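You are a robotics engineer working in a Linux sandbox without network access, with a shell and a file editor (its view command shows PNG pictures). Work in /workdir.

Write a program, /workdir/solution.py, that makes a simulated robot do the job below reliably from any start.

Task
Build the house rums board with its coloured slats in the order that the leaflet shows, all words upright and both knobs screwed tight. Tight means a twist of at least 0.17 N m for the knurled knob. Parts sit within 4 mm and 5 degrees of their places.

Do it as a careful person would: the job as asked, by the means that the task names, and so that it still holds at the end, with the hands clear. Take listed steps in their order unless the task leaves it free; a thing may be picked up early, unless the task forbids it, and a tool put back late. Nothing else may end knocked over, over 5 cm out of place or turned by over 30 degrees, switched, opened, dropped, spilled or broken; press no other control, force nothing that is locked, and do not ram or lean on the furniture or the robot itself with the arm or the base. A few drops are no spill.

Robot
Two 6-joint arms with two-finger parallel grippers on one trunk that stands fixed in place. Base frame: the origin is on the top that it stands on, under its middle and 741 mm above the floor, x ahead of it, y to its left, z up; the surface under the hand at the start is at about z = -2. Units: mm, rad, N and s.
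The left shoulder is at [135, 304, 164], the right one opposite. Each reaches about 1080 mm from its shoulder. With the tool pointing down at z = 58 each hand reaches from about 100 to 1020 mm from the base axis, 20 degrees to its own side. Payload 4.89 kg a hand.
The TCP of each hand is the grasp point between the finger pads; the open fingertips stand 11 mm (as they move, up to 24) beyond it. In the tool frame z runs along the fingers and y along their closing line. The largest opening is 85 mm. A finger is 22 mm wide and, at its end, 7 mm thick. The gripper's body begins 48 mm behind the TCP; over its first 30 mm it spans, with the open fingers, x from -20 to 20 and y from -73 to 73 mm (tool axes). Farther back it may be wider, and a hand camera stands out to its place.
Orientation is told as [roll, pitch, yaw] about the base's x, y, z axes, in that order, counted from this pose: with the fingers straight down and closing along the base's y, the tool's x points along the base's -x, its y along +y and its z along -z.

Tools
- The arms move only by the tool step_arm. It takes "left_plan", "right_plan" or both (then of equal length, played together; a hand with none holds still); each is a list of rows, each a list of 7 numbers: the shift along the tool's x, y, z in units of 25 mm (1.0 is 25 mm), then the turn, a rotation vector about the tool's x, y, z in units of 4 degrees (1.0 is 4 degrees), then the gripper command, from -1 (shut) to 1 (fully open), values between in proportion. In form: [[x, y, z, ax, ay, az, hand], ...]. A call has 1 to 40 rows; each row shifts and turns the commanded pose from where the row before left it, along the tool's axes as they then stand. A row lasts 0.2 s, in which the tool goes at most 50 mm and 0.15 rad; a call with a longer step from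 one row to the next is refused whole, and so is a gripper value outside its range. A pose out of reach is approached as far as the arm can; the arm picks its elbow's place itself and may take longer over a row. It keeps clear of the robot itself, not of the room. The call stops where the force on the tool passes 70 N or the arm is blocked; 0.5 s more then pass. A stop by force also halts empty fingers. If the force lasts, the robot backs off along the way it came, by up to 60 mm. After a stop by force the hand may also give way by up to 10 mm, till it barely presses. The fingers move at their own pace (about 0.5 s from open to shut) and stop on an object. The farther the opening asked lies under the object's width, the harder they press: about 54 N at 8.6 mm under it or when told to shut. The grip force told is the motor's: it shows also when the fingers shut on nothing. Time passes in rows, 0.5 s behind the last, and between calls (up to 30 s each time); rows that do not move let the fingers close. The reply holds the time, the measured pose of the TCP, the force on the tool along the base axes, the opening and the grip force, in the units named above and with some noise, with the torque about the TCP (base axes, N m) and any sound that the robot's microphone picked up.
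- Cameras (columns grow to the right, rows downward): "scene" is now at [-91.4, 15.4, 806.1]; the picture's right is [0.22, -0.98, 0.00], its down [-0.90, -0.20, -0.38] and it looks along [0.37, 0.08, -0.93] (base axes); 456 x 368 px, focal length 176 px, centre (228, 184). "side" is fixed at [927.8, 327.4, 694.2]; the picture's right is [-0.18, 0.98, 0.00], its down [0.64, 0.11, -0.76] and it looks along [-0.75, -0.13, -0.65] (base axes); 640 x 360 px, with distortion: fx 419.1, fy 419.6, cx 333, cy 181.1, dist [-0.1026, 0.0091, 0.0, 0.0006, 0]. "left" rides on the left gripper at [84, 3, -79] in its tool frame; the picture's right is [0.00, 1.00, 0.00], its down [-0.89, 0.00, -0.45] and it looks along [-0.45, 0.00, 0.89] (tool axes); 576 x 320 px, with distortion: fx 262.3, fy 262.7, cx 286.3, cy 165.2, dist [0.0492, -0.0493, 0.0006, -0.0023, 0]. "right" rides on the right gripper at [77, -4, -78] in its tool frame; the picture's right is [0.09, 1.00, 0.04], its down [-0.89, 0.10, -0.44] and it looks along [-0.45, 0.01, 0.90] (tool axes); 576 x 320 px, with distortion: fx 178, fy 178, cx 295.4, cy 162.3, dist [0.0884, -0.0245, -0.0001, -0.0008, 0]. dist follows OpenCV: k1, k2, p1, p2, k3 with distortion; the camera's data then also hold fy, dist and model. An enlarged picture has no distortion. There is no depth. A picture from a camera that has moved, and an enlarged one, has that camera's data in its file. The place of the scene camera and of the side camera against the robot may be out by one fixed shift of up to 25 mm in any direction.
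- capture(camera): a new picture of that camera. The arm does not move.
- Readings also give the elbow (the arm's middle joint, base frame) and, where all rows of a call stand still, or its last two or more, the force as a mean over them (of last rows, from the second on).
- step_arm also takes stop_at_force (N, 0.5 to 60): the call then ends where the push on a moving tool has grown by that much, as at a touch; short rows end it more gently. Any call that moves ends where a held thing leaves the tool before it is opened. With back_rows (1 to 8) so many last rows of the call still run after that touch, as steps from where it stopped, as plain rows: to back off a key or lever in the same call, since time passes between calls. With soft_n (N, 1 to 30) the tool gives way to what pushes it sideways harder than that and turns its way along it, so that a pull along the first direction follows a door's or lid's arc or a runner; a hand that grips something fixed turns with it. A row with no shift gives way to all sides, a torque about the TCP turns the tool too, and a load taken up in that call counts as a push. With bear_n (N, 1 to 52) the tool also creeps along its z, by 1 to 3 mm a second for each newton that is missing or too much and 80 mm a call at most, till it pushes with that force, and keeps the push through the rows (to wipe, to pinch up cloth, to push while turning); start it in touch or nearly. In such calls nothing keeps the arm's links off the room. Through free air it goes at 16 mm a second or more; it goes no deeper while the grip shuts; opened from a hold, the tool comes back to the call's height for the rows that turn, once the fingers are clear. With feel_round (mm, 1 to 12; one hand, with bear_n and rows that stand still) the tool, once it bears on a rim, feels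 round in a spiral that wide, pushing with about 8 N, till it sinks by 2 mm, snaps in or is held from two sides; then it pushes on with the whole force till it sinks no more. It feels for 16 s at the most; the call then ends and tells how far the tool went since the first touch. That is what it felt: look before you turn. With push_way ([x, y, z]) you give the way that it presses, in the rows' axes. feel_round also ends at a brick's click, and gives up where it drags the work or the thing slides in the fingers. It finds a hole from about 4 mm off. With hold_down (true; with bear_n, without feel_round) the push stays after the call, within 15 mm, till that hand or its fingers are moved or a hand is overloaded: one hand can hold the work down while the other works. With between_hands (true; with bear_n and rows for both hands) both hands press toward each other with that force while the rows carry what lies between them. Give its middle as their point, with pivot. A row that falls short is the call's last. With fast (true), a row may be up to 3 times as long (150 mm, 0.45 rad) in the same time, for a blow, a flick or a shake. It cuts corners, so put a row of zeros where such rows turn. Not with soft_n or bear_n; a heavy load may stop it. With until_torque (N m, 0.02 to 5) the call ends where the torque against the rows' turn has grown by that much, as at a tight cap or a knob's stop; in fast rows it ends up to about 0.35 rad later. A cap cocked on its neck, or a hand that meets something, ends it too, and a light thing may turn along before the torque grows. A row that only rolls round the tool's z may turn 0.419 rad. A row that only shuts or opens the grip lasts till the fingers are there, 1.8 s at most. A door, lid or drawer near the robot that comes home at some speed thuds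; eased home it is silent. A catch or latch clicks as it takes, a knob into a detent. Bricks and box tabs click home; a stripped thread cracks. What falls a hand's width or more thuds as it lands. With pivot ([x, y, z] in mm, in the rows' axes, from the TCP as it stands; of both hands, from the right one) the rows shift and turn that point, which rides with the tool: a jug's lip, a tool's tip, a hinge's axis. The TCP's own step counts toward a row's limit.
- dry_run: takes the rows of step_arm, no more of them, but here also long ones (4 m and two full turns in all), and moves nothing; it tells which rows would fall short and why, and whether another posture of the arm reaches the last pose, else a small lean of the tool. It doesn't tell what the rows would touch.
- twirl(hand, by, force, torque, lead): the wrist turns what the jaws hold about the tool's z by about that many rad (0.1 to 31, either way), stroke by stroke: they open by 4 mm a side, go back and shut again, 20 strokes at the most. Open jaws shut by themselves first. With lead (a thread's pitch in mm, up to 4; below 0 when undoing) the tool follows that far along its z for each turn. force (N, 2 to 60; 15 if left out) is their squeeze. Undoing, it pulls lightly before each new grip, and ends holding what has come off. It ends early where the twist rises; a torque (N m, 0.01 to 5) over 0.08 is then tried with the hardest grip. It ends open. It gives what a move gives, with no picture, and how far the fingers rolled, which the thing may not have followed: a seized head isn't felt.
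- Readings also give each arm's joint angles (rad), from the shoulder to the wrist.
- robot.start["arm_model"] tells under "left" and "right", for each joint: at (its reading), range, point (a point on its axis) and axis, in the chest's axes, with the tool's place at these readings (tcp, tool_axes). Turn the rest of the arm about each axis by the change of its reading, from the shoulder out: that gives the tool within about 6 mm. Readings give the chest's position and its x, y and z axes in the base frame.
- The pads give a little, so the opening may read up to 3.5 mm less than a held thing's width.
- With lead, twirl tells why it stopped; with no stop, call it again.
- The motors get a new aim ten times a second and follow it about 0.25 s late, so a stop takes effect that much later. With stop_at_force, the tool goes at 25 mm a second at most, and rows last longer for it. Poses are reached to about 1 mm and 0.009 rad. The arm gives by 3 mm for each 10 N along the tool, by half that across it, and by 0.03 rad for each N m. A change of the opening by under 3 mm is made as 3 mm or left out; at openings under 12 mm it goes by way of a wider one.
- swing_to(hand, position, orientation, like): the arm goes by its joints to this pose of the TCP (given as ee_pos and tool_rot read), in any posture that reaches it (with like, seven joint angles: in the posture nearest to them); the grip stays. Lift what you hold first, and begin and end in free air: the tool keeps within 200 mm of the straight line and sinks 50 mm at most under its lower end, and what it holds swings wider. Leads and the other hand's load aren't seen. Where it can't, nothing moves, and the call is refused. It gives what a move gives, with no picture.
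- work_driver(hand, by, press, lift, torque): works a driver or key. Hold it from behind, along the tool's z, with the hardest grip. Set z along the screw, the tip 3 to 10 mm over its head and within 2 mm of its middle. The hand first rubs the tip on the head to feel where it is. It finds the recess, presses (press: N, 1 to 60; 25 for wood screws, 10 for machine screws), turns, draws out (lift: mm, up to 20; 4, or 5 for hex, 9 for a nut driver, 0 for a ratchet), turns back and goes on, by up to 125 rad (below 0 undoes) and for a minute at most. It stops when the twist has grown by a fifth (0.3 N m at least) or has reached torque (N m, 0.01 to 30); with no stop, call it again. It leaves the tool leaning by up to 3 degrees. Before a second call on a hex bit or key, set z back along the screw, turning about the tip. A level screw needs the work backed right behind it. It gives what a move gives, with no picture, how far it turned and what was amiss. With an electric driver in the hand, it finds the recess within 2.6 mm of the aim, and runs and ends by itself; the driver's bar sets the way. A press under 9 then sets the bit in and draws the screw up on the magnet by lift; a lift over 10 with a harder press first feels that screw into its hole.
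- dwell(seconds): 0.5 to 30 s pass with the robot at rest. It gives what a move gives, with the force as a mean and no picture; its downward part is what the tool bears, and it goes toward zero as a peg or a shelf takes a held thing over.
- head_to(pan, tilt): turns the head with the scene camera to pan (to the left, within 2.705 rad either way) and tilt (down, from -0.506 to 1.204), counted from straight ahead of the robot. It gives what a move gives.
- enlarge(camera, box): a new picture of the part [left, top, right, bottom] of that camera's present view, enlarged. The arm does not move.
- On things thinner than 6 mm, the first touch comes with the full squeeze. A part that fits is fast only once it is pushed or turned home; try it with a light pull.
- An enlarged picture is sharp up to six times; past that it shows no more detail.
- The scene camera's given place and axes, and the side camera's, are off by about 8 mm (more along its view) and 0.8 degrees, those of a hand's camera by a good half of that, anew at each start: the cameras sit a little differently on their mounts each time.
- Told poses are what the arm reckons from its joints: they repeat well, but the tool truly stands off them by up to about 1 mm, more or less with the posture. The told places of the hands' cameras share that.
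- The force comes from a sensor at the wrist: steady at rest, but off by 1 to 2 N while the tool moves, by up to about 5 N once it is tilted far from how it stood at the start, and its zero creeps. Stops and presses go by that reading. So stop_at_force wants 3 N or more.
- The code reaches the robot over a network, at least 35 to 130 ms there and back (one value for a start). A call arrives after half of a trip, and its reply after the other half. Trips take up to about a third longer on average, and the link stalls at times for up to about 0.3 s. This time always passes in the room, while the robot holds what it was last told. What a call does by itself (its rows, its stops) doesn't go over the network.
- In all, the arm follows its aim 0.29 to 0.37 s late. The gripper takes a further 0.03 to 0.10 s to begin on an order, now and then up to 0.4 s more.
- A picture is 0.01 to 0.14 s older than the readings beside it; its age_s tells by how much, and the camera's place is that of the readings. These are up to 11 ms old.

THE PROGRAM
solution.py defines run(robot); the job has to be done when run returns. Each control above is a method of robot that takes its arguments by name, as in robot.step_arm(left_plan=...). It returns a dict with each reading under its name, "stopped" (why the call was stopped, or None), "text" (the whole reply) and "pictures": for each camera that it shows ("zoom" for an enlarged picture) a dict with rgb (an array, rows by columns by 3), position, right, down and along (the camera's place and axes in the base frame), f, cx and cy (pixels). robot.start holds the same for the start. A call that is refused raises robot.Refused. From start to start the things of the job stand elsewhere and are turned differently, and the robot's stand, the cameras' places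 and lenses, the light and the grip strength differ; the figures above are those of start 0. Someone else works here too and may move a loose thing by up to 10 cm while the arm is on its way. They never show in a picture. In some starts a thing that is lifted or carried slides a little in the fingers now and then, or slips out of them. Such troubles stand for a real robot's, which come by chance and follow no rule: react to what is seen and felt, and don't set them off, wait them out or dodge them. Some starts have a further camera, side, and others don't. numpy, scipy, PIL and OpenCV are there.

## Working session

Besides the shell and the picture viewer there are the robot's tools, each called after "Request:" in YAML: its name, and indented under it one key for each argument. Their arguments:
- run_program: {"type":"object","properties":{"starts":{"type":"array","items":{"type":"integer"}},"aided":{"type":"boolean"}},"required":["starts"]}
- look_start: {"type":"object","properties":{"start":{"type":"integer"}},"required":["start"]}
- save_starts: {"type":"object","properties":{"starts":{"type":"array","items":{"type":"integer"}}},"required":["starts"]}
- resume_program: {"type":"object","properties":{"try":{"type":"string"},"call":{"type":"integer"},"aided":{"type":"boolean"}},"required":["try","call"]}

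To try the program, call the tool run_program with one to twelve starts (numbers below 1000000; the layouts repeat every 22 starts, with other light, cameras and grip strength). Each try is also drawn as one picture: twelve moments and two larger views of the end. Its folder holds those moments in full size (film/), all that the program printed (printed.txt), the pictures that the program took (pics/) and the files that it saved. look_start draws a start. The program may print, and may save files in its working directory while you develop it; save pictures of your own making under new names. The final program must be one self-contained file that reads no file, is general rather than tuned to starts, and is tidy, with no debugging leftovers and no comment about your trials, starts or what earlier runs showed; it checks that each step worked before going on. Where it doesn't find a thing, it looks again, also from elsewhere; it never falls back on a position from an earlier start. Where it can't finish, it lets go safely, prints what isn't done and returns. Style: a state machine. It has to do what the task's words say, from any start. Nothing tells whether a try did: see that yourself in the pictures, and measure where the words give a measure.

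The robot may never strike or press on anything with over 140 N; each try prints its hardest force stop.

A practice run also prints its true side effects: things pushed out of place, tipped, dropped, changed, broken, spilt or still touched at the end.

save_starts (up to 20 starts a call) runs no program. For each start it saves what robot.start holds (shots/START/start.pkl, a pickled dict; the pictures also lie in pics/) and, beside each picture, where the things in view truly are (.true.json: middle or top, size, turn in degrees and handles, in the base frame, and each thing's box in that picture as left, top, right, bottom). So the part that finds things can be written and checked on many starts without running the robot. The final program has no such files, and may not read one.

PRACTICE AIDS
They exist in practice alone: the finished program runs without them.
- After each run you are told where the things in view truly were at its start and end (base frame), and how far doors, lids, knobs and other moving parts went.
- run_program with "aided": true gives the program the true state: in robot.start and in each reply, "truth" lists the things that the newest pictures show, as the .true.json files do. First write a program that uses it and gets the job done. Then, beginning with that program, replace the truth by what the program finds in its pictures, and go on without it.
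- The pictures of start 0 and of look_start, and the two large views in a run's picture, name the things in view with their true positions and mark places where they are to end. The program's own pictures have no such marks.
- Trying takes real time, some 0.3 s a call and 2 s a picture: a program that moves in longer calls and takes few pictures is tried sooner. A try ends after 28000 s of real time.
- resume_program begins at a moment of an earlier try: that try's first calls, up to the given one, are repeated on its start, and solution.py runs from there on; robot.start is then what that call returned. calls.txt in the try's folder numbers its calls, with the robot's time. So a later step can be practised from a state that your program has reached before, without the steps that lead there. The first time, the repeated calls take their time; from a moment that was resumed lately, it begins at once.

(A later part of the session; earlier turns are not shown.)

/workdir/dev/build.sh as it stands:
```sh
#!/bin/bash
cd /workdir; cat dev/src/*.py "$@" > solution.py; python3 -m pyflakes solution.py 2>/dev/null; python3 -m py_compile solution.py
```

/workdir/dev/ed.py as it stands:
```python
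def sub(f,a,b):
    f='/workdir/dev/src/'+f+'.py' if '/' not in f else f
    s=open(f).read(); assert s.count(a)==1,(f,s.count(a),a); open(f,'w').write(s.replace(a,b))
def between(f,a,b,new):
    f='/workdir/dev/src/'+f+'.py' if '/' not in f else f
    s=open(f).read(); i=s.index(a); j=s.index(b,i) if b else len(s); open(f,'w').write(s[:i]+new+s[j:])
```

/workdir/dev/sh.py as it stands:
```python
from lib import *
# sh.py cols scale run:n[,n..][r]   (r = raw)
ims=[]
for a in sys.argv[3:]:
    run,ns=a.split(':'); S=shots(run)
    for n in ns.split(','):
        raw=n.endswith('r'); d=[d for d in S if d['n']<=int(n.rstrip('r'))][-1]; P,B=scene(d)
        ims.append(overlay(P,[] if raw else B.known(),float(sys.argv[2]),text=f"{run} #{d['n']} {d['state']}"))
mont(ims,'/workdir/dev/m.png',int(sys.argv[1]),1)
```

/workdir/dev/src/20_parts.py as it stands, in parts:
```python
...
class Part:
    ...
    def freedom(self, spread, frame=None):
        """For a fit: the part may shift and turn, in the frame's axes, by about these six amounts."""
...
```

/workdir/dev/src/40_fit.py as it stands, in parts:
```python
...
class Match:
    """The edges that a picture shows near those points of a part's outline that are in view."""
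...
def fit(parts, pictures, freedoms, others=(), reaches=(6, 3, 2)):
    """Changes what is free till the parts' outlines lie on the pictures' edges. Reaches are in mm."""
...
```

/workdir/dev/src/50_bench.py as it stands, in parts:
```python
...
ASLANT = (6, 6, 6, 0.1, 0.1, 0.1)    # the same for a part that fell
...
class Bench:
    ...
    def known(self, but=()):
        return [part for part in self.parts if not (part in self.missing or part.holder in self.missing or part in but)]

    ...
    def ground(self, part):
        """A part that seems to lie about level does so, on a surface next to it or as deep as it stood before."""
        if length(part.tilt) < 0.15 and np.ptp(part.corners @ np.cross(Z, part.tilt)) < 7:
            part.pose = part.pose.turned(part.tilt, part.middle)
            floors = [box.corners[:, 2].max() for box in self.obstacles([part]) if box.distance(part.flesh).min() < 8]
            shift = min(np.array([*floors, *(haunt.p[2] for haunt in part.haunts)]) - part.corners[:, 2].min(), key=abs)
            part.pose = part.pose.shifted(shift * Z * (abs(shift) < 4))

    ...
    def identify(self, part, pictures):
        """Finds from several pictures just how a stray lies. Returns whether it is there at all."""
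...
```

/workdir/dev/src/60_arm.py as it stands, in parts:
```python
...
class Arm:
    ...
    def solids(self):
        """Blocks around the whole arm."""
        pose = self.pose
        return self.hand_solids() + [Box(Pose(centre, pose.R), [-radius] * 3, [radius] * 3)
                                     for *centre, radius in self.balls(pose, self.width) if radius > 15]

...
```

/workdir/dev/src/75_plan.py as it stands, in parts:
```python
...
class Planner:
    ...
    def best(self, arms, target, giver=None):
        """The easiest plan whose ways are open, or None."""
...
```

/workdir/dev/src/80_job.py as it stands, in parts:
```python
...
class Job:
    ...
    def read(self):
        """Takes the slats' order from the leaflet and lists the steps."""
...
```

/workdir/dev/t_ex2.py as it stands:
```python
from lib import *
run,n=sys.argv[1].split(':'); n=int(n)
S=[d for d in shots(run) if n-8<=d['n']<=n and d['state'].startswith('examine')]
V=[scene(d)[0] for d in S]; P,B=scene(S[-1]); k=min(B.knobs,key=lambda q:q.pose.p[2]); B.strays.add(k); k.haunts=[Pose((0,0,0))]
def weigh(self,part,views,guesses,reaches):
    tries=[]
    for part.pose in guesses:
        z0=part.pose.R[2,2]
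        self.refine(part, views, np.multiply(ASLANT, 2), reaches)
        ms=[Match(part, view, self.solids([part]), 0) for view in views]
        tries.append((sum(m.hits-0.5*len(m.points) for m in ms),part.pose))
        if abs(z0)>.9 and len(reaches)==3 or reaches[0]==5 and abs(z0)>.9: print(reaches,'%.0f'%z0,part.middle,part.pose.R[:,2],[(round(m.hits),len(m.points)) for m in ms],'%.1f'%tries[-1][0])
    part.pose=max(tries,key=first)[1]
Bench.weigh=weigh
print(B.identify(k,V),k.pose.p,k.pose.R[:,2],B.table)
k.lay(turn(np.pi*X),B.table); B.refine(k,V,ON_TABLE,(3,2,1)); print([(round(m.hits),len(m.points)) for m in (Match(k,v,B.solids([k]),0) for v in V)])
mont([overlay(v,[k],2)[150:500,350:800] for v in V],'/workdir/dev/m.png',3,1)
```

View /workdir/dev/m.png

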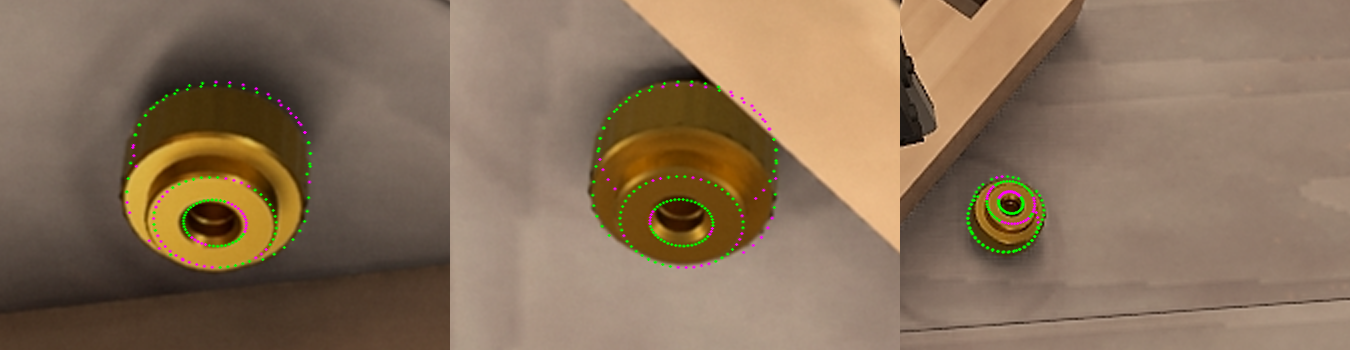

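```bash
cd /workdir/dev && cat > e1.py <<'E'
from ed import *
between('50_bench','    def weigh(self, part, views, guesses, reaches):','    def ground(self, part):','''    def evidence(self, part, view):
        """The edges that a part explains, less its misses. Views disagree a little, so each may shift the part."""
        start = part.pose
        fit([part], [view], [part.freedom((0.5, 0.5, 0.5, 0, 0, 0))], self.known(), (1.5,))
        match, part.pose = Match(part, view, self.solids([part]), 0), start
        return match.hits - 0.5 * len(match.points)

    def weigh(self, part, views, guesses, reaches):
        """Fits each guess to all views, and keeps the best."""
        tries = []
        for part.pose in guesses:
            fit([part], views, [part.freedom(np.multiply(ASLANT, 2))], self.known(), reaches)
            tries.append((sum(self.evidence(part, view) for view in views), part.pose))
        part.pose = max(tries, key=first)[1]

''')
E
python3 e1.py; python3 - <<'E'
s=open('/workdir/dev/t_ex2.py').read()
s=s.replace("sum(m.hits-0.5*len(m.points) for m in ms)","sum(self.evidence(part,v) for v in views)")
open('/workdir/dev/t_ex2.py','w').write(s)
E
python3 t_ex2.py 032_start49:419; cat t_id.py
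```

```text
(10, 6, 3) 1 [ 316.55 -179.98    3.5 ] [ 0.01 -0.07  1.  ] [(40, 88), (67, 79), (66, 88)] 92.3
(10, 6, 3) 1 [ 316.55 -179.98    3.5 ] [ 0.01 -0.07  1.  ] [(40, 88), (67, 79), (66, 88)] 92.3
(10, 6, 3) -1 [ 316.72 -180.39    8.25] [-0.   -0.02 -1.  ] [(76, 161), (94, 144), (109, 166)] 113.7
(5, 3, 2, 1) -1 [ 316.8  -180.36    8.37] [ 0.01 -0.02 -1.  ] [(81, 160), (91, 146), (107, 167)] 115.0
(5, 3, 2, 1) -1 [ 316.8  -180.36    8.37] [ 0.01 -0.02 -1.  ] [(81, 160), (91, 146), (107, 167)] 115.0
(5, 3, 2, 1) 1 [ 316.44 -179.99    3.46] [ 0.02 -0.07  1.  ] [(38, 88), (67, 80), (67, 88)] 90.3
True [ 316.8  -180.36   15.8 ] [ 0. -0. -1.] -3.284426077164464
[(91, 161), (85, 144), (101, 168)]
from t_fall import *
def run_(r):
    known={}; out=[]
    for k,c in enumerate(C):
        if c['run']!=r or sys.argv[1:] and str(k) not in sys.argv[1:]: continue
        P,B,part,t,ts=setup(c); t0=time.process_time()
        for i,(p,R) in known.items():
            if B.parts[i] is not part: B.parts[i].pose=Pose(p,R); B.missing.discard(B.parts[i])
        V=[scene(v)[0] for v in c['views']]; V=V[1:]+V[:1]; n=0
        while True:
            f=B.find(part,P); d=length(P.project(centre(part))-P.project(np.array(t['centre'])))/P.pixels_per_mm(part.middle)
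            if not f or d<50 or n>3: break
            part.decoys.append(part.middle); B.missing.add(part); n+=1
        m=B.merit(part,B.unexplained(P,part)); t1=time.process_time()
        s=f and d<50 and B.identify(part,V); e=centre(part)-t['centre']; tilt=np.degrees(np.arccos(np.clip(part.pose.R[2,2],-1,1)))
        good=s and length(e)<3 and abs(tilt-t['tilt'])<4
        if length(e)<8: known[B.parts.index(part)]=(part.pose.p,part.pose.R)
        out.append((k,good and not n,B.parts.index(part),part.pose.p,part.pose.R,length(e),'%s%d %s %d/%.0f found %d m %.2f decoys %d d %.0f id %d e %s %.0f+%.0fs'%('' if good else 'BAD ',k,c['state'][-4:],t['tilt'],tilt,f,m,n,d,s,e.round(1),t1-t0,time.process_time()-t1)))
    return out
if __name__=='__main__':
    R=sum(Pool(2).map(run_,sorted({c['run'] for c in C}),1),[]); pickle.dump(R,open('id.pkl','wb'))
    for r in R:
        if not r[1]: print(r[-1].replace('  ',' '))
    print(sum(r[1] for r in R),len(R))
```

```bash
cd /workdir/dev && (OMP_NUM_THREADS=1 nohup python3 t_id.py > id.out 2>&1 &) ; cat h_drop.py; bash build.sh dev/h_debug.py dev/h_drop.py
```

```text
# forced drops: the fingers open by themselves during a carry
import random
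DROPS = {}
def _step(self, poses, _f=Arm._step, **options):
    step = JOB.__dict__.get('steps') and JOB.step
    if self.load and self.opening == 0 and step and step.name in DROPS and len(poses) > 1:
        DROPS[step.name] -= len(poses)
        if DROPS[step.name] <= 0:
            i = max(1, len(poses) + DROPS.pop(step.name)); rows = self._rows(poses[:i] + [poses[i - 1]] * 2)
            for r in rows[i - 1:]: r[6] = 2 * max(13, self.width + 4) / 85 - 1
            self.parked = False; self.reply = SPY.step_arm(**{self.side + '_plan': rows}); print('FORCED', step.name, end='; ')
            return 'forced drop'
    return _f(self, poses, **options)
Arm._step = _step
def run(robot, _f=run):
    rnd = random.Random(int(robot.start['left_ee_pos'][0] * 10 + robot.start['pictures']['scene']['f'] * 100))
    for name in [rnd.choice(['slat 1', 'slat 2', 'slat 3', 'slat 4', 'slat 5']), rnd.choice(['post 1', 'post 2', 'rail', 'rail']), rnd.choice(['knob 1', 'knob 2'])]:
        DROPS[name] = rnd.randrange(6, 24)
    _f(robot)
```

Request:
run_program:
  starts: [0,2,4,5,6,14,17,21,7,9]
  aided: true

```text
start 0: the program ran to its end; ended at 1198 s after 499 calls; force stops 0; side effects: none; picture: runs/033_start0/film.png
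truly, at the start (base frame, mm): board foot middle [329.0, 148.0, 18.0], turned 171.0 degrees; grooved post middle [304.0, -142.0, 112.0], turned 79.0 degrees; grooved post middle [371.0, -155.0, 112.0], turned -101.0 degrees; banana slat middle [323.0, 397.0, 19.0], turned -82.0 degrees; coffee slat middle [447.0, 414.0, 19.0], turned 98.0 degrees; coconut slat middle [488.0, 420.0, 19.0], turned 98.0 degrees; mint slat middle [364.0, 402.0, 19.0], turned -82.0 degrees; hibiscus slat middle [405.0, 408.0, 19.0], turned 98.0 degrees; title rail middle [33.0, 135.0, 12.0], turned 149.0 degrees; knurled knob middle [462.0, -12.0, 7.0], turned -138.0 degrees; knurled knob middle [215.0, 26.0, 7.0], turned -76.0 degrees; leaflet middle [658.0, 135.0, 133.0], turned -91.0 degrees; post block middle [338.0, -148.0, 15.0], turned -101.0 degrees; slat block middle [405.0, 408.0, 5.0], turned -82.0 degrees
truly, at the end (base frame, mm): board foot middle [329.0, 149.0, 18.0], turned 171.0 degrees; grooved post middle [408.0, 135.0, 112.0], turned 170.0 degrees; grooved post middle [249.0, 162.0, 112.0], turned -10.0 degrees; banana slat middle [328.0, 149.0, 52.0], turned 171.0 degrees; coffee slat middle [328.0, 148.0, 80.0], turned -9.0 degrees; coconut slat middle [328.0, 149.0, 108.0], turned -9.0 degrees; mint slat middle [329.0, 148.0, 136.0], turned 171.0 degrees; hibiscus slat middle [329.0, 148.0, 164.0], turned -9.0 degrees; title rail middle [329.0, 149.0, 195.0], turned 171.0 degrees; knurled knob middle [412.0, 135.0, 218.0], turned -48.0 degrees; knurled knob middle [246.0, 162.0, 218.0], turned -84.0 degrees
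FORCED post 2; 107 offer post 2 Setback: the left arm: forced drop
DROP post from [390.  26. 373.] [([274.0, -69.0, 9.0], -56.0, 90), ([250.0, 161.0, 112.0], -9.0, 0)]
post 2 other hand; FORCED slat 1; 181 offer slat 1 Setback: the left arm: forced drop
DROP slat from [322. 398. 136.] []
FORCED knob 1; 390 grasp knob 1 Setback: the right arm: forced drop
DROP knob from [215.  26.  42.] [([462.0, -12.0, 7.0], -138.0, 0), ([215.0, 25.0, 7.0], -78.0, 0)]
The board is built.
calls 499 t 1198 real 1960 cpu 172

start 2: the program ran to its end; ended at 1023 s after 505 calls; force stops 0; side effects: none; picture: runs/033_start2/film.png
truly, at the start (base frame, mm): board foot middle [364.0, 14.0, 13.0], turned -79.0 degrees; grooved post middle [399.0, -293.0, 111.0], turned 104.0 degrees; grooved post middle [468.0, -276.0, 111.0], turned 102.0 degrees; mint slat middle [374.0, 248.0, 14.0], turned 84.0 degrees; hibiscus slat middle [246.0, 261.0, 14.0], turned 84.0 degrees; coconut slat middle [289.0, 257.0, 14.0], turned 84.0 degrees; banana slat middle [332.0, 253.0, 14.0], turned -96.0 degrees; coffee slat middle [203.0, 265.0, 14.0], turned -96.0 degrees; title rail middle [170.0, -246.0, 7.0], turned -89.0 degrees; knurled knob middle [529.0, 48.0, 2.0], turned -67.0 degrees; knurled knob middle [539.0, -55.0, 2.0], turned 23.0 degrees; leaflet middle [704.0, 57.0, 115.0], turned -91.0 degrees; post block middle [433.0, -285.0, 10.0], turned -76.0 degrees; slat block middle [289.0, 257.0, 0.0], turned -96.0 degrees
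truly, at the end (base frame, mm): board foot middle [364.0, 14.0, 13.0], turned -79.0 degrees; grooved post middle [348.0, 97.0, 111.0], turned -79.0 degrees; grooved post middle [380.0, -69.0, 111.0], turned 101.0 degrees; mint slat middle [364.0, 15.0, 48.0], turned 101.0 degrees; hibiscus slat middle [364.0, 13.0, 77.0], turned 101.0 degrees; coconut slat middle [364.0, 16.0, 107.0], turned 101.0 degrees; banana slat middle [363.0, 17.0, 136.0], turned -79.0 degrees; coffee slat middle [364.0, 13.0, 165.0], turned -79.0 degrees; title rail middle [263.0, -216.0, 7.0], turned -68.0 degrees; knurled knob middle [529.0, 48.0, 2.0], turned -67.0 degrees; knurled knob middle [539.0, -55.0, 2.0], turned 23.0 degrees
FORCED slat 2; 234 grasp slat 2 Setback: the left arm: forced drop
DROP slat from [246. 261.  51.] []
FORCED rail; 384 offer rail Setback: the left arm: forced drop
DROP rail from [ 192. -222.  300.] [([263.0, -216.0, 7.0], -68.0, 180)]
403 make_room rail Setback: no arm can take the rail to its place
417 make_room rail Setback: no arm can take the rail to its place
431 make_room rail Setback: no arm can take the rail to its place
445 make_room rail Setback: no arm can take the rail to its place
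459 make_room rail Setback: no arm can take the rail to its place
473 make_room rail Setback: no arm can take the rail to its place
487 make_room rail Setback: no arm can take the rail to its place
501 make_room rail Setback: no arm can take the rail to its place
Not done: rail, knob 1, knob 2.
calls 505 t 1023 real 1977 cpu 578

start 4: the program ran to its end; ended at 1264 s after 546 calls; force stops 0; side effects: none; picture: runs/033_start4/film.png
truly, at the start (base frame, mm): board foot middle [330.0, 96.0, 18.0], turned -68.0 degrees; grooved post middle [351.0, -161.0, 117.0], turned 98.0 degrees; grooved post middle [422.0, -151.0, 117.0], turned -82.0 degrees; mint slat middle [422.0, 422.0, 19.0], turned -80.0 degrees; coffee slat middle [465.0, 429.0, 19.0], turned -80.0 degrees; coconut slat middle [378.0, 414.0, 19.0], turned 100.0 degrees; banana slat middle [335.0, 407.0, 19.0], turned -80.0 degrees; hibiscus slat middle [292.0, 399.0, 19.0], turned -80.0 degrees; title rail middle [127.0, 82.0, 12.0], turned 62.0 degrees; knurled knob middle [184.0, -153.0, 7.0], turned -152.0 degrees; knurled knob middle [507.0, 129.0, 7.0], turned -177.0 degrees; slat block middle [378.0, 414.0, 5.0], turned -80.0 degrees; post block middle [386.0, -156.0, 15.0], turned -82.0 degrees; leaflet middle [662.0, 66.0, 124.0], turned -89.0 degrees
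truly, at the end (base frame, mm): board foot middle [328.0, 95.0, 18.0], turned -69.0 degrees; grooved post middle [298.0, 174.0, 118.0], turned -70.0 degrees; grooved post middle [359.0, 15.0, 118.0], turned 110.0 degrees; mint slat middle [327.0, 97.0, 54.0], turned 111.0 degrees; coffee slat middle [328.0, 94.0, 84.0], turned 111.0 degrees; coconut slat middle [327.0, 96.0, 113.0], turned -69.0 degrees; banana slat middle [327.0, 96.0, 143.0], turned 111.0 degrees; hibiscus slat middle [327.0, 96.0, 173.0], turned -69.0 degrees; title rail middle [328.0, 95.0, 205.0], turned 111.0 degrees; knurled knob middle [297.0, 178.0, 229.0], turned 171.0 degrees; knurled knob middle [360.0, 12.0, 229.0], turned 62.0 degrees
FORCED post 2; 113 offer post 2 Setback: the right arm: forced drop
DROP post from [ 395. -102.  378.] [([298.0, 174.0, 117.0], -68.0, 0), ([347.0, 33.0, 50.0], -123.0, 90)]
post 2 other hand; FORCED slat 1; 186 offer slat 1 Setback: the left arm: forced drop
DROP slat from [422. 422. 137.] []
FORCED knob 2; 436 offer knob 2 Setback: the left arm: forced drop
DROP knob from [465.  74. 292.] [([296.0, 178.0, 229.0], 172.0, 0), ([435.0, 321.0, 9.0], -155.0, 142)]
knob 2 table; knob 2 table; The board is built.
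calls 546 t 1264 real 2040 cpu 192

start 5: the program ran to its end; ended at 2112 s after 1027 calls; force stops 0; side effects: board knob on the floor; board knob was dropped, not set down; board post was dropped, not set down; picture: runs/033_start5/film.png
truly, at the start (base frame, mm): board foot middle [170.0, 25.0, 17.0], turned -93.0 degrees; grooved post middle [346.0, -120.0, 118.0], turned 49.0 degrees; grooved post middle [401.0, -167.0, 118.0], turned -131.0 degrees; banana slat middle [289.0, 303.0, 18.0], turned 97.0 degrees; coffee slat middle [333.0, 308.0, 18.0], turned 97.0 degrees; coconut slat middle [201.0, 293.0, 18.0], turned 97.0 degrees; hibiscus slat middle [245.0, 298.0, 18.0], turned 97.0 degrees; mint slat middle [377.0, 313.0, 18.0], turned 97.0 degrees; title rail middle [402.0, 44.0, 11.0], turned -101.0 degrees; knurled knob middle [213.0, -367.0, 5.0], turned 69.0 degrees; knurled knob middle [347.0, -299.0, 5.0], turned 84.0 degrees; leaflet middle [632.0, -58.0, 123.0], turned -92.0 degrees; post block middle [373.0, -143.0, 14.0], turned -131.0 degrees; slat block middle [289.0, 303.0, 4.0], turned -83.0 degrees
truly, at the end (base frame, mm): board foot middle [169.0, 26.0, 17.0], turned -93.0 degrees; grooved post middle [173.0, 112.0, 118.0], turned -93.0 degrees; grooved post middle [165.0, -60.0, 118.0], turned 87.0 degrees; banana slat middle [169.0, 27.0, 53.0], turned 87.0 degrees; coffee slat middle [169.0, 27.0, 83.0], turned 87.0 degrees; coconut slat middle [169.0, 26.0, 113.0], turned 87.0 degrees; hibiscus slat middle [169.0, 25.0, 144.0], turned 87.0 degrees; mint slat middle [169.0, 26.0, 174.0], turned 87.0 degrees; title rail middle [168.0, 26.0, 206.0], turned -93.0 degrees; knurled knob middle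 [134.0, -954.0, -727.0], turned -154.0 degrees; knurled knob middle [164.0, -64.0, 231.0], turned 176.0 degrees
FORCED post 1; 75 offer post 1 Setback: the right arm: forced drop
DROP post from [303. -72. 378.] [([346.0, -120.0, 118.0], 49.0, 0), ([296.0, 69.0, 8.0], 175.0, 90)]
post 1 other hand; FORCED slat 4; 286 offer slat 4 Setback: the right arm: forced drop
DROP slat from [248. 155. 299.] [([276.0, 157.0, 9.0], 89.0, 91)]
slat 4 other hand; knob 2 table; FORCED knob 2; 461 set_down knob 2 Setback: the left arm: forced drop
DROP knob from [ 243. -341.  292.] [([164.0, -931.0, -695.0], 149.0, 68), ([164.0, -64.0, 231.0], 176.0, 0)]
483 make_room knob 2 Setback: no arm can take the knob to its place
575 look_around knob 2 Setback: not to be found: knob
654 look_around knob 2 Setback: not to be found: knob
knob 2 table; 674 approach knob 2 Setback: the knob is not where it should be
770 look_around knob 2 Setback: not to be found: knob
784 make_room knob 2 Setback: no arm can take the knob to its place
890 look_around knob 2 Setback: not to be found: knob
1023 look_around knob 2 Setback: not to be found: knob
Not done: knob 2.
calls 1027 t 2112 real 2675 cpu 373

start 6: the program ran to its end; ended at 1251 s after 513 calls; force stops 0; side effects: none; picture: runs/033_start6/film.png
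truly, at the start (base frame, mm): board foot middle [358.0, 99.0, 19.0], turned -87.0 degrees; grooved post middle [125.0, -171.0, 116.0], turned 74.0 degrees; grooved post middle [193.0, -191.0, 116.0], turned -106.0 degrees; banana slat middle [393.0, 386.0, 20.0], turned 95.0 degrees; coffee slat middle [307.0, 379.0, 20.0], turned 95.0 degrees; coconut slat middle [221.0, 371.0, 20.0], turned -85.0 degrees; hibiscus slat middle [264.0, 375.0, 20.0], turned 95.0 degrees; mint slat middle [350.0, 382.0, 20.0], turned -85.0 degrees; title rail middle [83.0, 138.0, 13.0], turned 146.0 degrees; knurled knob middle [353.0, -183.0, 7.0], turned -82.0 degrees; knurled knob middle [416.0, -56.0, 7.0], turned -71.0 degrees; leaflet middle [589.0, 113.0, 133.0], turned -93.0 degrees; slat block middle [307.0, 379.0, 6.0], turned -85.0 degrees; post block middle [159.0, -181.0, 16.0], turned -106.0 degrees
truly, at the end (base frame, mm): board foot middle [358.0, 99.0, 19.0], turned -87.0 degrees; grooved post middle [362.0, 16.0, 116.0], turned 92.0 degrees; grooved post middle [355.0, 183.0, 116.0], turned -88.0 degrees; banana slat middle [358.0, 101.0, 54.0], turned -87.0 degrees; coffee slat middle [358.0, 100.0, 83.0], turned -87.0 degrees; coconut slat middle [358.0, 99.0, 112.0], turned -87.0 degrees; hibiscus slat middle [358.0, 101.0, 142.0], turned -87.0 degrees; mint slat middle [358.0, 100.0, 171.0], turned 93.0 degrees; title rail middle [359.0, 99.0, 202.0], turned 93.0 degrees; knurled knob middle [355.0, 187.0, 226.0], turned 77.0 degrees; knurled knob middle [362.0, 12.0, 226.0], turned -34.0 degrees
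FORCED slat 3; 198 offer slat 3 Setback: the right arm: forced drop
DROP slat from [248. 269. 299.] [([261.0, 235.0, 1.0], 2.0, 90)]
slat 3 other hand; 329 grasp rail Setback: the rail is not where it was
FORCED rail; 348 offer rail Setback: the right arm: forced drop
DROP rail from [195. 152. 300.] [([171.0, 171.0, 13.0], 147.0, 0)]
FORCED knob 2; 448 offer knob 2 Setback: the right arm: forced drop
DROP knob from [417. -56. 125.] [([354.0, 187.0, 226.0], 77.0, 0), ([416.0, -55.0, 7.0], -77.0, 0)]
The board is built.
calls 513 t 1251 real 1948 cpu 159

start 14: the program ran to its end; ended at 1118 s after 486 calls; force stops 0; side effects: none; picture: runs/033_start14/film.png
truly, at the start (base frame, mm): board foot middle [365.0, 153.0, 15.0], turned -139.0 degrees; grooved post middle [242.0, -140.0, 110.0], turned 64.0 degrees; grooved post middle [304.0, -169.0, 110.0], turned -116.0 degrees; mint slat middle [438.0, 419.0, 15.0], turned 65.0 degrees; hibiscus slat middle [324.0, 472.0, 15.0], turned -115.0 degrees; coconut slat middle [400.0, 437.0, 15.0], turned 65.0 degrees; banana slat middle [476.0, 401.0, 15.0], turned 65.0 degrees; coffee slat middle [362.0, 454.0, 15.0], turned -115.0 degrees; title rail middle [100.0, 205.0, 9.0], turned -112.0 degrees; knurled knob middle [504.0, -88.0, 4.0], turned -116.0 degrees; knurled knob middle [457.0, -27.0, 4.0], turned 40.0 degrees; slat block middle [400.0, 437.0, 2.0], turned -115.0 degrees; leaflet middle [658.0, 12.0, 138.0], turned -95.0 degrees; post block middle [273.0, -155.0, 12.0], turned -116.0 degrees
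truly, at the end (base frame, mm): board foot middle [366.0, 153.0, 15.0], turned -139.0 degrees; grooved post middle [427.0, 207.0, 110.0], turned -139.0 degrees; grooved post middle [305.0, 99.0, 110.0], turned 41.0 degrees; mint slat middle [365.0, 153.0, 49.0], turned 41.0 degrees; hibiscus slat middle [367.0, 154.0, 77.0], turned -138.0 degrees; coconut slat middle [366.0, 153.0, 106.0], turned 41.0 degrees; banana slat middle [366.0, 153.0, 135.0], turned 42.0 degrees; coffee slat middle [366.0, 153.0, 163.0], turned -138.0 degrees; title rail middle [365.0, 154.0, 194.0], turned -139.0 degrees; knurled knob middle [430.0, 210.0, 217.0], turned 99.0 degrees; knurled knob middle [302.0, 97.0, 217.0], turned 23.0 degrees
FORCED post 1; 76 offer post 1 Setback: the right arm: forced drop
DROP post from [ 304. -169.  209.] [([242.0, -140.0, 110.0], 64.0, 0), ([314.0, -199.0, 125.0], -117.0, 18)]
FORCED slat 4; 259 offer slat 4 Setback: the left arm: forced drop
DROP slat from [476. 400. 300.] []
FORCED knob 2; 421 offer knob 2 Setback: the left arm: forced drop
DROP knob from [504. -88. 291.] [([456.0, -242.0, 4.0], 115.0, 0), ([301.0, 96.0, 217.0], 23.0, 0)]
The board is built.
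calls 486 t 1118 real 1832 cpu 165

start 17: the program ran to its end; ended at 661 s after 346 calls; force stops 0; side effects: board banana was dropped, not set down; picture: runs/033_start17/film.png
truly, at the start (base frame, mm): board foot middle [337.0, 99.0, 13.0], turned -158.0 degrees; grooved post middle [263.0, -118.0, 107.0], turned 89.0 degrees; grooved post middle [331.0, -120.0, 107.0], turned 91.0 degrees; mint slat middle [288.0, 357.0, 14.0], turned -100.0 degrees; hibiscus slat middle [247.0, 364.0, 14.0], turned -100.0 degrees; coffee slat middle [369.0, 342.0, 14.0], turned 80.0 degrees; banana slat middle [329.0, 349.0, 14.0], turned 80.0 degrees; coconut slat middle [410.0, 334.0, 14.0], turned 80.0 degrees; title rail middle [92.0, 108.0, 7.0], turned -83.0 degrees; knurled knob middle [400.0, -92.0, 2.0], turned -59.0 degrees; knurled knob middle [135.0, -86.0, 2.0], turned -61.0 degrees; leaflet middle [613.0, 242.0, 131.0], turned -88.0 degrees; post block middle [297.0, -119.0, 10.0], turned -91.0 degrees; slat block middle [329.0, 349.0, 1.0], turned -100.0 degrees
truly, at the end (base frame, mm): board foot middle [337.0, 99.0, 13.0], turned -158.0 degrees; grooved post middle [412.0, 129.0, 107.0], turned -158.0 degrees; grooved post middle [262.0, 69.0, 107.0], turned 22.0 degrees; mint slat middle [338.0, 99.0, 47.0], turned -158.0 degrees; hibiscus slat middle [337.0, 99.0, 75.0], turned 22.0 degrees; coffee slat middle [337.0, 99.0, 103.0], turned 22.0 degrees; banana slat middle [299.0, 174.0, -4.0], turned 19.0 degrees; coconut slat middle [410.0, 334.0, 14.0], turned 80.0 degrees; title rail middle [92.0, 108.0, 7.0], turned -83.0 degrees; knurled knob middle [400.0, -92.0, 2.0], turned -59.0 degrees; knurled knob middle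 [135.0, -86.0, 2.0], turned -61.0 degrees
FORCED slat 4; 227 offer slat 4 Setback: the left arm: forced drop
DROP slat from [383. 189. 299.] [([299.0, 174.0, -4.0], 19.0, 90)]
244 make_room slat 4 Setback: no arm can take the slat to its place
258 make_room slat 4 Setback: no arm can take the slat to its place
272 make_room slat 4 Setback: no arm can take the slat to its place
286 make_room slat 4 Setback: no arm can take the slat to its place
300 make_room slat 4 Setback: no arm can take the slat to its place
314 make_room slat 4 Setback: no arm can take the slat to its place
328 make_room slat 4 Setback: no arm can take the slat to its place
342 make_room slat 4 Setback: no arm can take the slat to its place
Not done: slat 4, slat 5, rail, knob 1, knob 2.
calls 346 t 660 real 1169 cpu 170

start 21: the program ran to its end; ended at 1361 s after 586 calls; force stops 0; side effects: none; picture: runs/033_start21/film.png
truly, at the start (base frame, mm): board foot middle [288.0, 62.0, 13.0], turned 81.0 degrees; grooved post middle [251.0, -156.0, 109.0], turned 110.0 degrees; grooved post middle [316.0, -131.0, 109.0], turned -70.0 degrees; hibiscus slat middle [492.0, 355.0, 14.0], turned -94.0 degrees; mint slat middle [535.0, 353.0, 14.0], turned -94.0 degrees; banana slat middle [408.0, 361.0, 14.0], turned -94.0 degrees; coconut slat middle [365.0, 363.0, 14.0], turned -94.0 degrees; coffee slat middle [450.0, 358.0, 14.0], turned 86.0 degrees; title rail middle [464.0, 118.0, 8.0], turned -82.0 degrees; knurled knob middle [152.0, 19.0, 2.0], turned -96.0 degrees; knurled knob middle [386.0, -28.0, 2.0], turned 46.0 degrees; leaflet middle [671.0, 60.0, 116.0], turned -91.0 degrees; slat block middle [450.0, 358.0, 1.0], turned -94.0 degrees; post block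 middle [284.0, -144.0, 10.0], turned -70.0 degrees
truly, at the end (base frame, mm): board foot middle [288.0, 62.0, 13.0], turned 81.0 degrees; grooved post middle [275.0, -19.0, 109.0], turned 80.0 degrees; grooved post middle [302.0, 143.0, 109.0], turned -100.0 degrees; hibiscus slat middle [288.0, 63.0, 48.0], turned 81.0 degrees; mint slat middle [288.0, 62.0, 77.0], turned 80.0 degrees; banana slat middle [288.0, 61.0, 106.0], turned 81.0 degrees; coconut slat middle [288.0, 61.0, 134.0], turned 81.0 degrees; coffee slat middle [288.0, 62.0, 163.0], turned -99.0 degrees; title rail middle [289.0, 62.0, 194.0], turned -100.0 degrees; knurled knob middle [274.0, -23.0, 218.0], turned 81.0 degrees; knurled knob middle [302.0, 147.0, 218.0], turned -104.0 degrees
FORCED post 1; 75 offer post 1 Setback: the left arm: forced drop
DROP post from [272. -89. 374.] [([63.0, -11.0, 4.0], 14.0, 90), ([316.0, -131.0, 109.0], -70.0, 0)]
post 1 other hand; FORCED slat 1; 186 offer slat 1 Setback: the left arm: forced drop
DROP slat from [470. 273. 298.] [([469.0, 268.0, 20.0], -134.0, 53), ([535.0, 353.0, 14.0], -93.0, 4)]
slat 1 other hand; FORCED knob 1; 409 offer knob 1 Setback: the right arm: forced drop
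DROP knob from [174.  23. 292.] [([188.0, 49.0, 2.0], 59.0, 180), ([386.0, -28.0, 2.0], 46.0, 0)]
knob 1 table; knob 1 table; knob 1 table; The board is built.
calls 586 t 1361 real 2081 cpu 202

start 7: the program ran to its end; ended at 2142 s after 1069 calls; force stops 0; side effects: board knob was dropped, not set down; picture: runs/033_start7/film.png
truly, at the start (base frame, mm): board foot middle [380.0, -54.0, 18.0], turned -117.0 degrees; grooved post middle [199.0, -316.0, 115.0], turned 83.0 degrees; grooved post middle [269.0, -325.0, 115.0], turned -97.0 degrees; coffee slat middle [411.0, 175.0, 19.0], turned -126.0 degrees; mint slat middle [307.0, 251.0, 19.0], turned -126.0 degrees; hibiscus slat middle [272.0, 276.0, 19.0], turned -126.0 degrees; coconut slat middle [342.0, 226.0, 19.0], turned 54.0 degrees; banana slat middle [376.0, 200.0, 19.0], turned -126.0 degrees; title rail middle [211.0, -87.0, 12.0], turned -87.0 degrees; knurled knob middle [341.0, -294.0, 7.0], turned 48.0 degrees; knurled knob middle [145.0, -124.0, 7.0], turned -99.0 degrees; slat block middle [342.0, 226.0, 5.0], turned -126.0 degrees; leaflet middle [660.0, -19.0, 121.0], turned -96.0 degrees
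truly, at the end (base frame, mm): board foot middle [380.0, -54.0, 18.0], turned -117.0 degrees; grooved post middle [419.0, 20.0, 115.0], turned -118.0 degrees; grooved post middle [342.0, -128.0, 115.0], turned 63.0 degrees; coffee slat middle [380.0, -54.0, 53.0], turned -117.0 degrees; mint slat middle [380.0, -54.0, 82.0], turned 63.0 degrees; hibiscus slat middle [380.0, -54.0, 111.0], turned -117.0 degrees; coconut slat middle [380.0, -54.0, 141.0], turned -117.0 degrees; banana slat middle [380.0, -53.0, 170.0], turned 63.0 degrees; title rail middle [381.0, -54.0, 201.0], turned -118.0 degrees; knurled knob middle [341.0, -294.0, 7.0], turned 48.0 degrees; knurled knob middle [386.0, -105.0, 48.0], turned -80.0 degrees
FORCED post 1; 75 offer post 1 Setback: the right arm: forced drop
DROP post from [ 295. -309.  376.] [([199.0, -316.0, 115.0], 83.0, 0), ([279.0, -180.0, 39.0], -22.0, 73)]
FORCED slat 1; 166 offer slat 1 Setback: the left arm: forced drop
DROP slat from [406. 158. 300.] [([427.0, 138.0, 12.0], -143.0, 106)]
slat 1 other hand; FORCED knob 1; 396 offer knob 1 Setback: the left arm: forced drop
DROP knob from [ 364. -118.  263.] [([341.0, -294.0, 7.0], 48.0, 0), ([386.0, -105.0, 48.0], -80.0, 0)]
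476 look_around knob 1 Setback: not to be found: knob
568 look_around knob 1 Setback: not to be found: knob
658 look_around knob 1 Setback: not to be found: knob
735 look_around knob 1 Setback: not to be found: knob
835 look_around knob 1 Setback: not to be found: knob
911 look_around knob 1 Setback: not to be found: knob
988 look_around knob 1 Setback: not to be found: knob
1065 look_around knob 1 Setback: not to be found: knob
Not done: knob 1, knob 2.
calls 1069 t 2142 real 2580 cpu 365

start 9: the program ran to its end; ended at 1174 s after 504 calls; force stops 0; side effects: none; picture: runs/033_start9/film.png
truly, at the start (base frame, mm): board foot middle [358.0, 0.0, 13.0], turned 77.0 degrees; grooved post middle [339.0, -280.0, 107.0], turned 132.0 degrees; grooved post middle [389.0, -235.0, 107.0], turned -48.0 degrees; banana slat middle [217.0, 220.0, 14.0], turned 81.0 degrees; coffee slat middle [135.0, 233.0, 14.0], turned -99.0 degrees; coconut slat middle [94.0, 239.0, 14.0], turned -99.0 degrees; mint slat middle [53.0, 246.0, 14.0], turned 81.0 degrees; hibiscus slat middle [176.0, 226.0, 14.0], turned -99.0 degrees; title rail middle [167.0, 7.0, 7.0], turned -46.0 degrees; knurled knob middle [121.0, -243.0, 2.0], turned -10.0 degrees; knurled knob middle [356.0, -160.0, 2.0], turned -149.0 degrees; leaflet middle [621.0, 0.0, 118.0], turned -84.0 degrees; post block middle [364.0, -258.0, 10.0], turned -48.0 degrees
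truly, at the end (base frame, mm): board foot middle [357.0, 0.0, 13.0], turned 76.0 degrees; grooved post middle [338.0, -78.0, 107.0], turned 76.0 degrees; grooved post middle [377.0, 78.0, 107.0], turned -104.0 degrees; banana slat middle [357.0, -1.0, 47.0], turned 76.0 degrees; coffee slat middle [357.0, 0.0, 75.0], turned -104.0 degrees; coconut slat middle [357.0, 0.0, 103.0], turned -104.0 degrees; mint slat middle [357.0, 0.0, 131.0], turned 76.0 degrees; hibiscus slat middle [357.0, 1.0, 159.0], turned -104.0 degrees; title rail middle [358.0, 0.0, 189.0], turned -104.0 degrees; knurled knob middle [337.0, -82.0, 213.0], turned 37.0 degrees; knurled knob middle [378.0, 82.0, 213.0], turned -166.0 degrees
FORCED slat 1; 137 offer slat 1 Setback: the right arm: forced drop
DROP slat from [217. 219. 175.] []
slat 4 table; FORCED rail; 339 offer rail Setback: the right arm: forced drop
DROP rail from [167.   6. 262.] [([164.0, 8.0, 7.0], -45.0, 0)]
FORCED knob 2; 439 grasp knob 2 Setback: the right arm: forced drop
DROP knob from [ 356. -161.   36.] [([337.0, -82.0, 213.0], 37.0, 0), ([358.0, -159.0, 2.0], -149.0, 0)]
The board is built.
calls 504 t 1174 real 1896 cpu 170
```

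```bash
cd /workdir
cat dev/id.out | cut -c1-130; cd dev; python3 sh.py 3 0.75 033_start2:400,403 033_start17:240,244 033_start7:406,420
```

```text
BAD 18 knur 180/11 found 0 m 0.00 decoys 1 d 134 id 0 e [ 87. -110.3  -2.9] 2+0s
BAD 22 hibi 85/91 found 1 m 0.73 decoys 0 d 1 id 1 e [ 0.4 -0.3 0.2] 9+9s
BAD 36 bana 94/88 found 1 m 0.82 decoys 0 d 1 id 1 e [ 0.5 0.3 -0.4] 7+7s
BAD 40 knur 180/3 found 0 m 0.00 decoys 1 d 712 id 0 e [-415.1 640.6  20.1] 2+0s
BAD 47 groo 104/103 found 1 m 0.65 decoys 0 d 1 id 1 e [ 0.7 -0.5 -4.1] 7+11s
BAD 48 groo 102/102 found 1 m 0.50 decoys 0 d 40 id 1 e [-1.2 0.3 3.1] 7+9s
BAD 49 hibi 90/83 found 1 m 0.70 decoys 0 d 3 id 1 e [-0.3 0.5 0.4] 7+6s
BAD 73 coco 4/151 found 1 m 0.63 decoys 0 d 3 id 1 e [ 84.4 -17.6 -6.5] 8+3s
71 79
```

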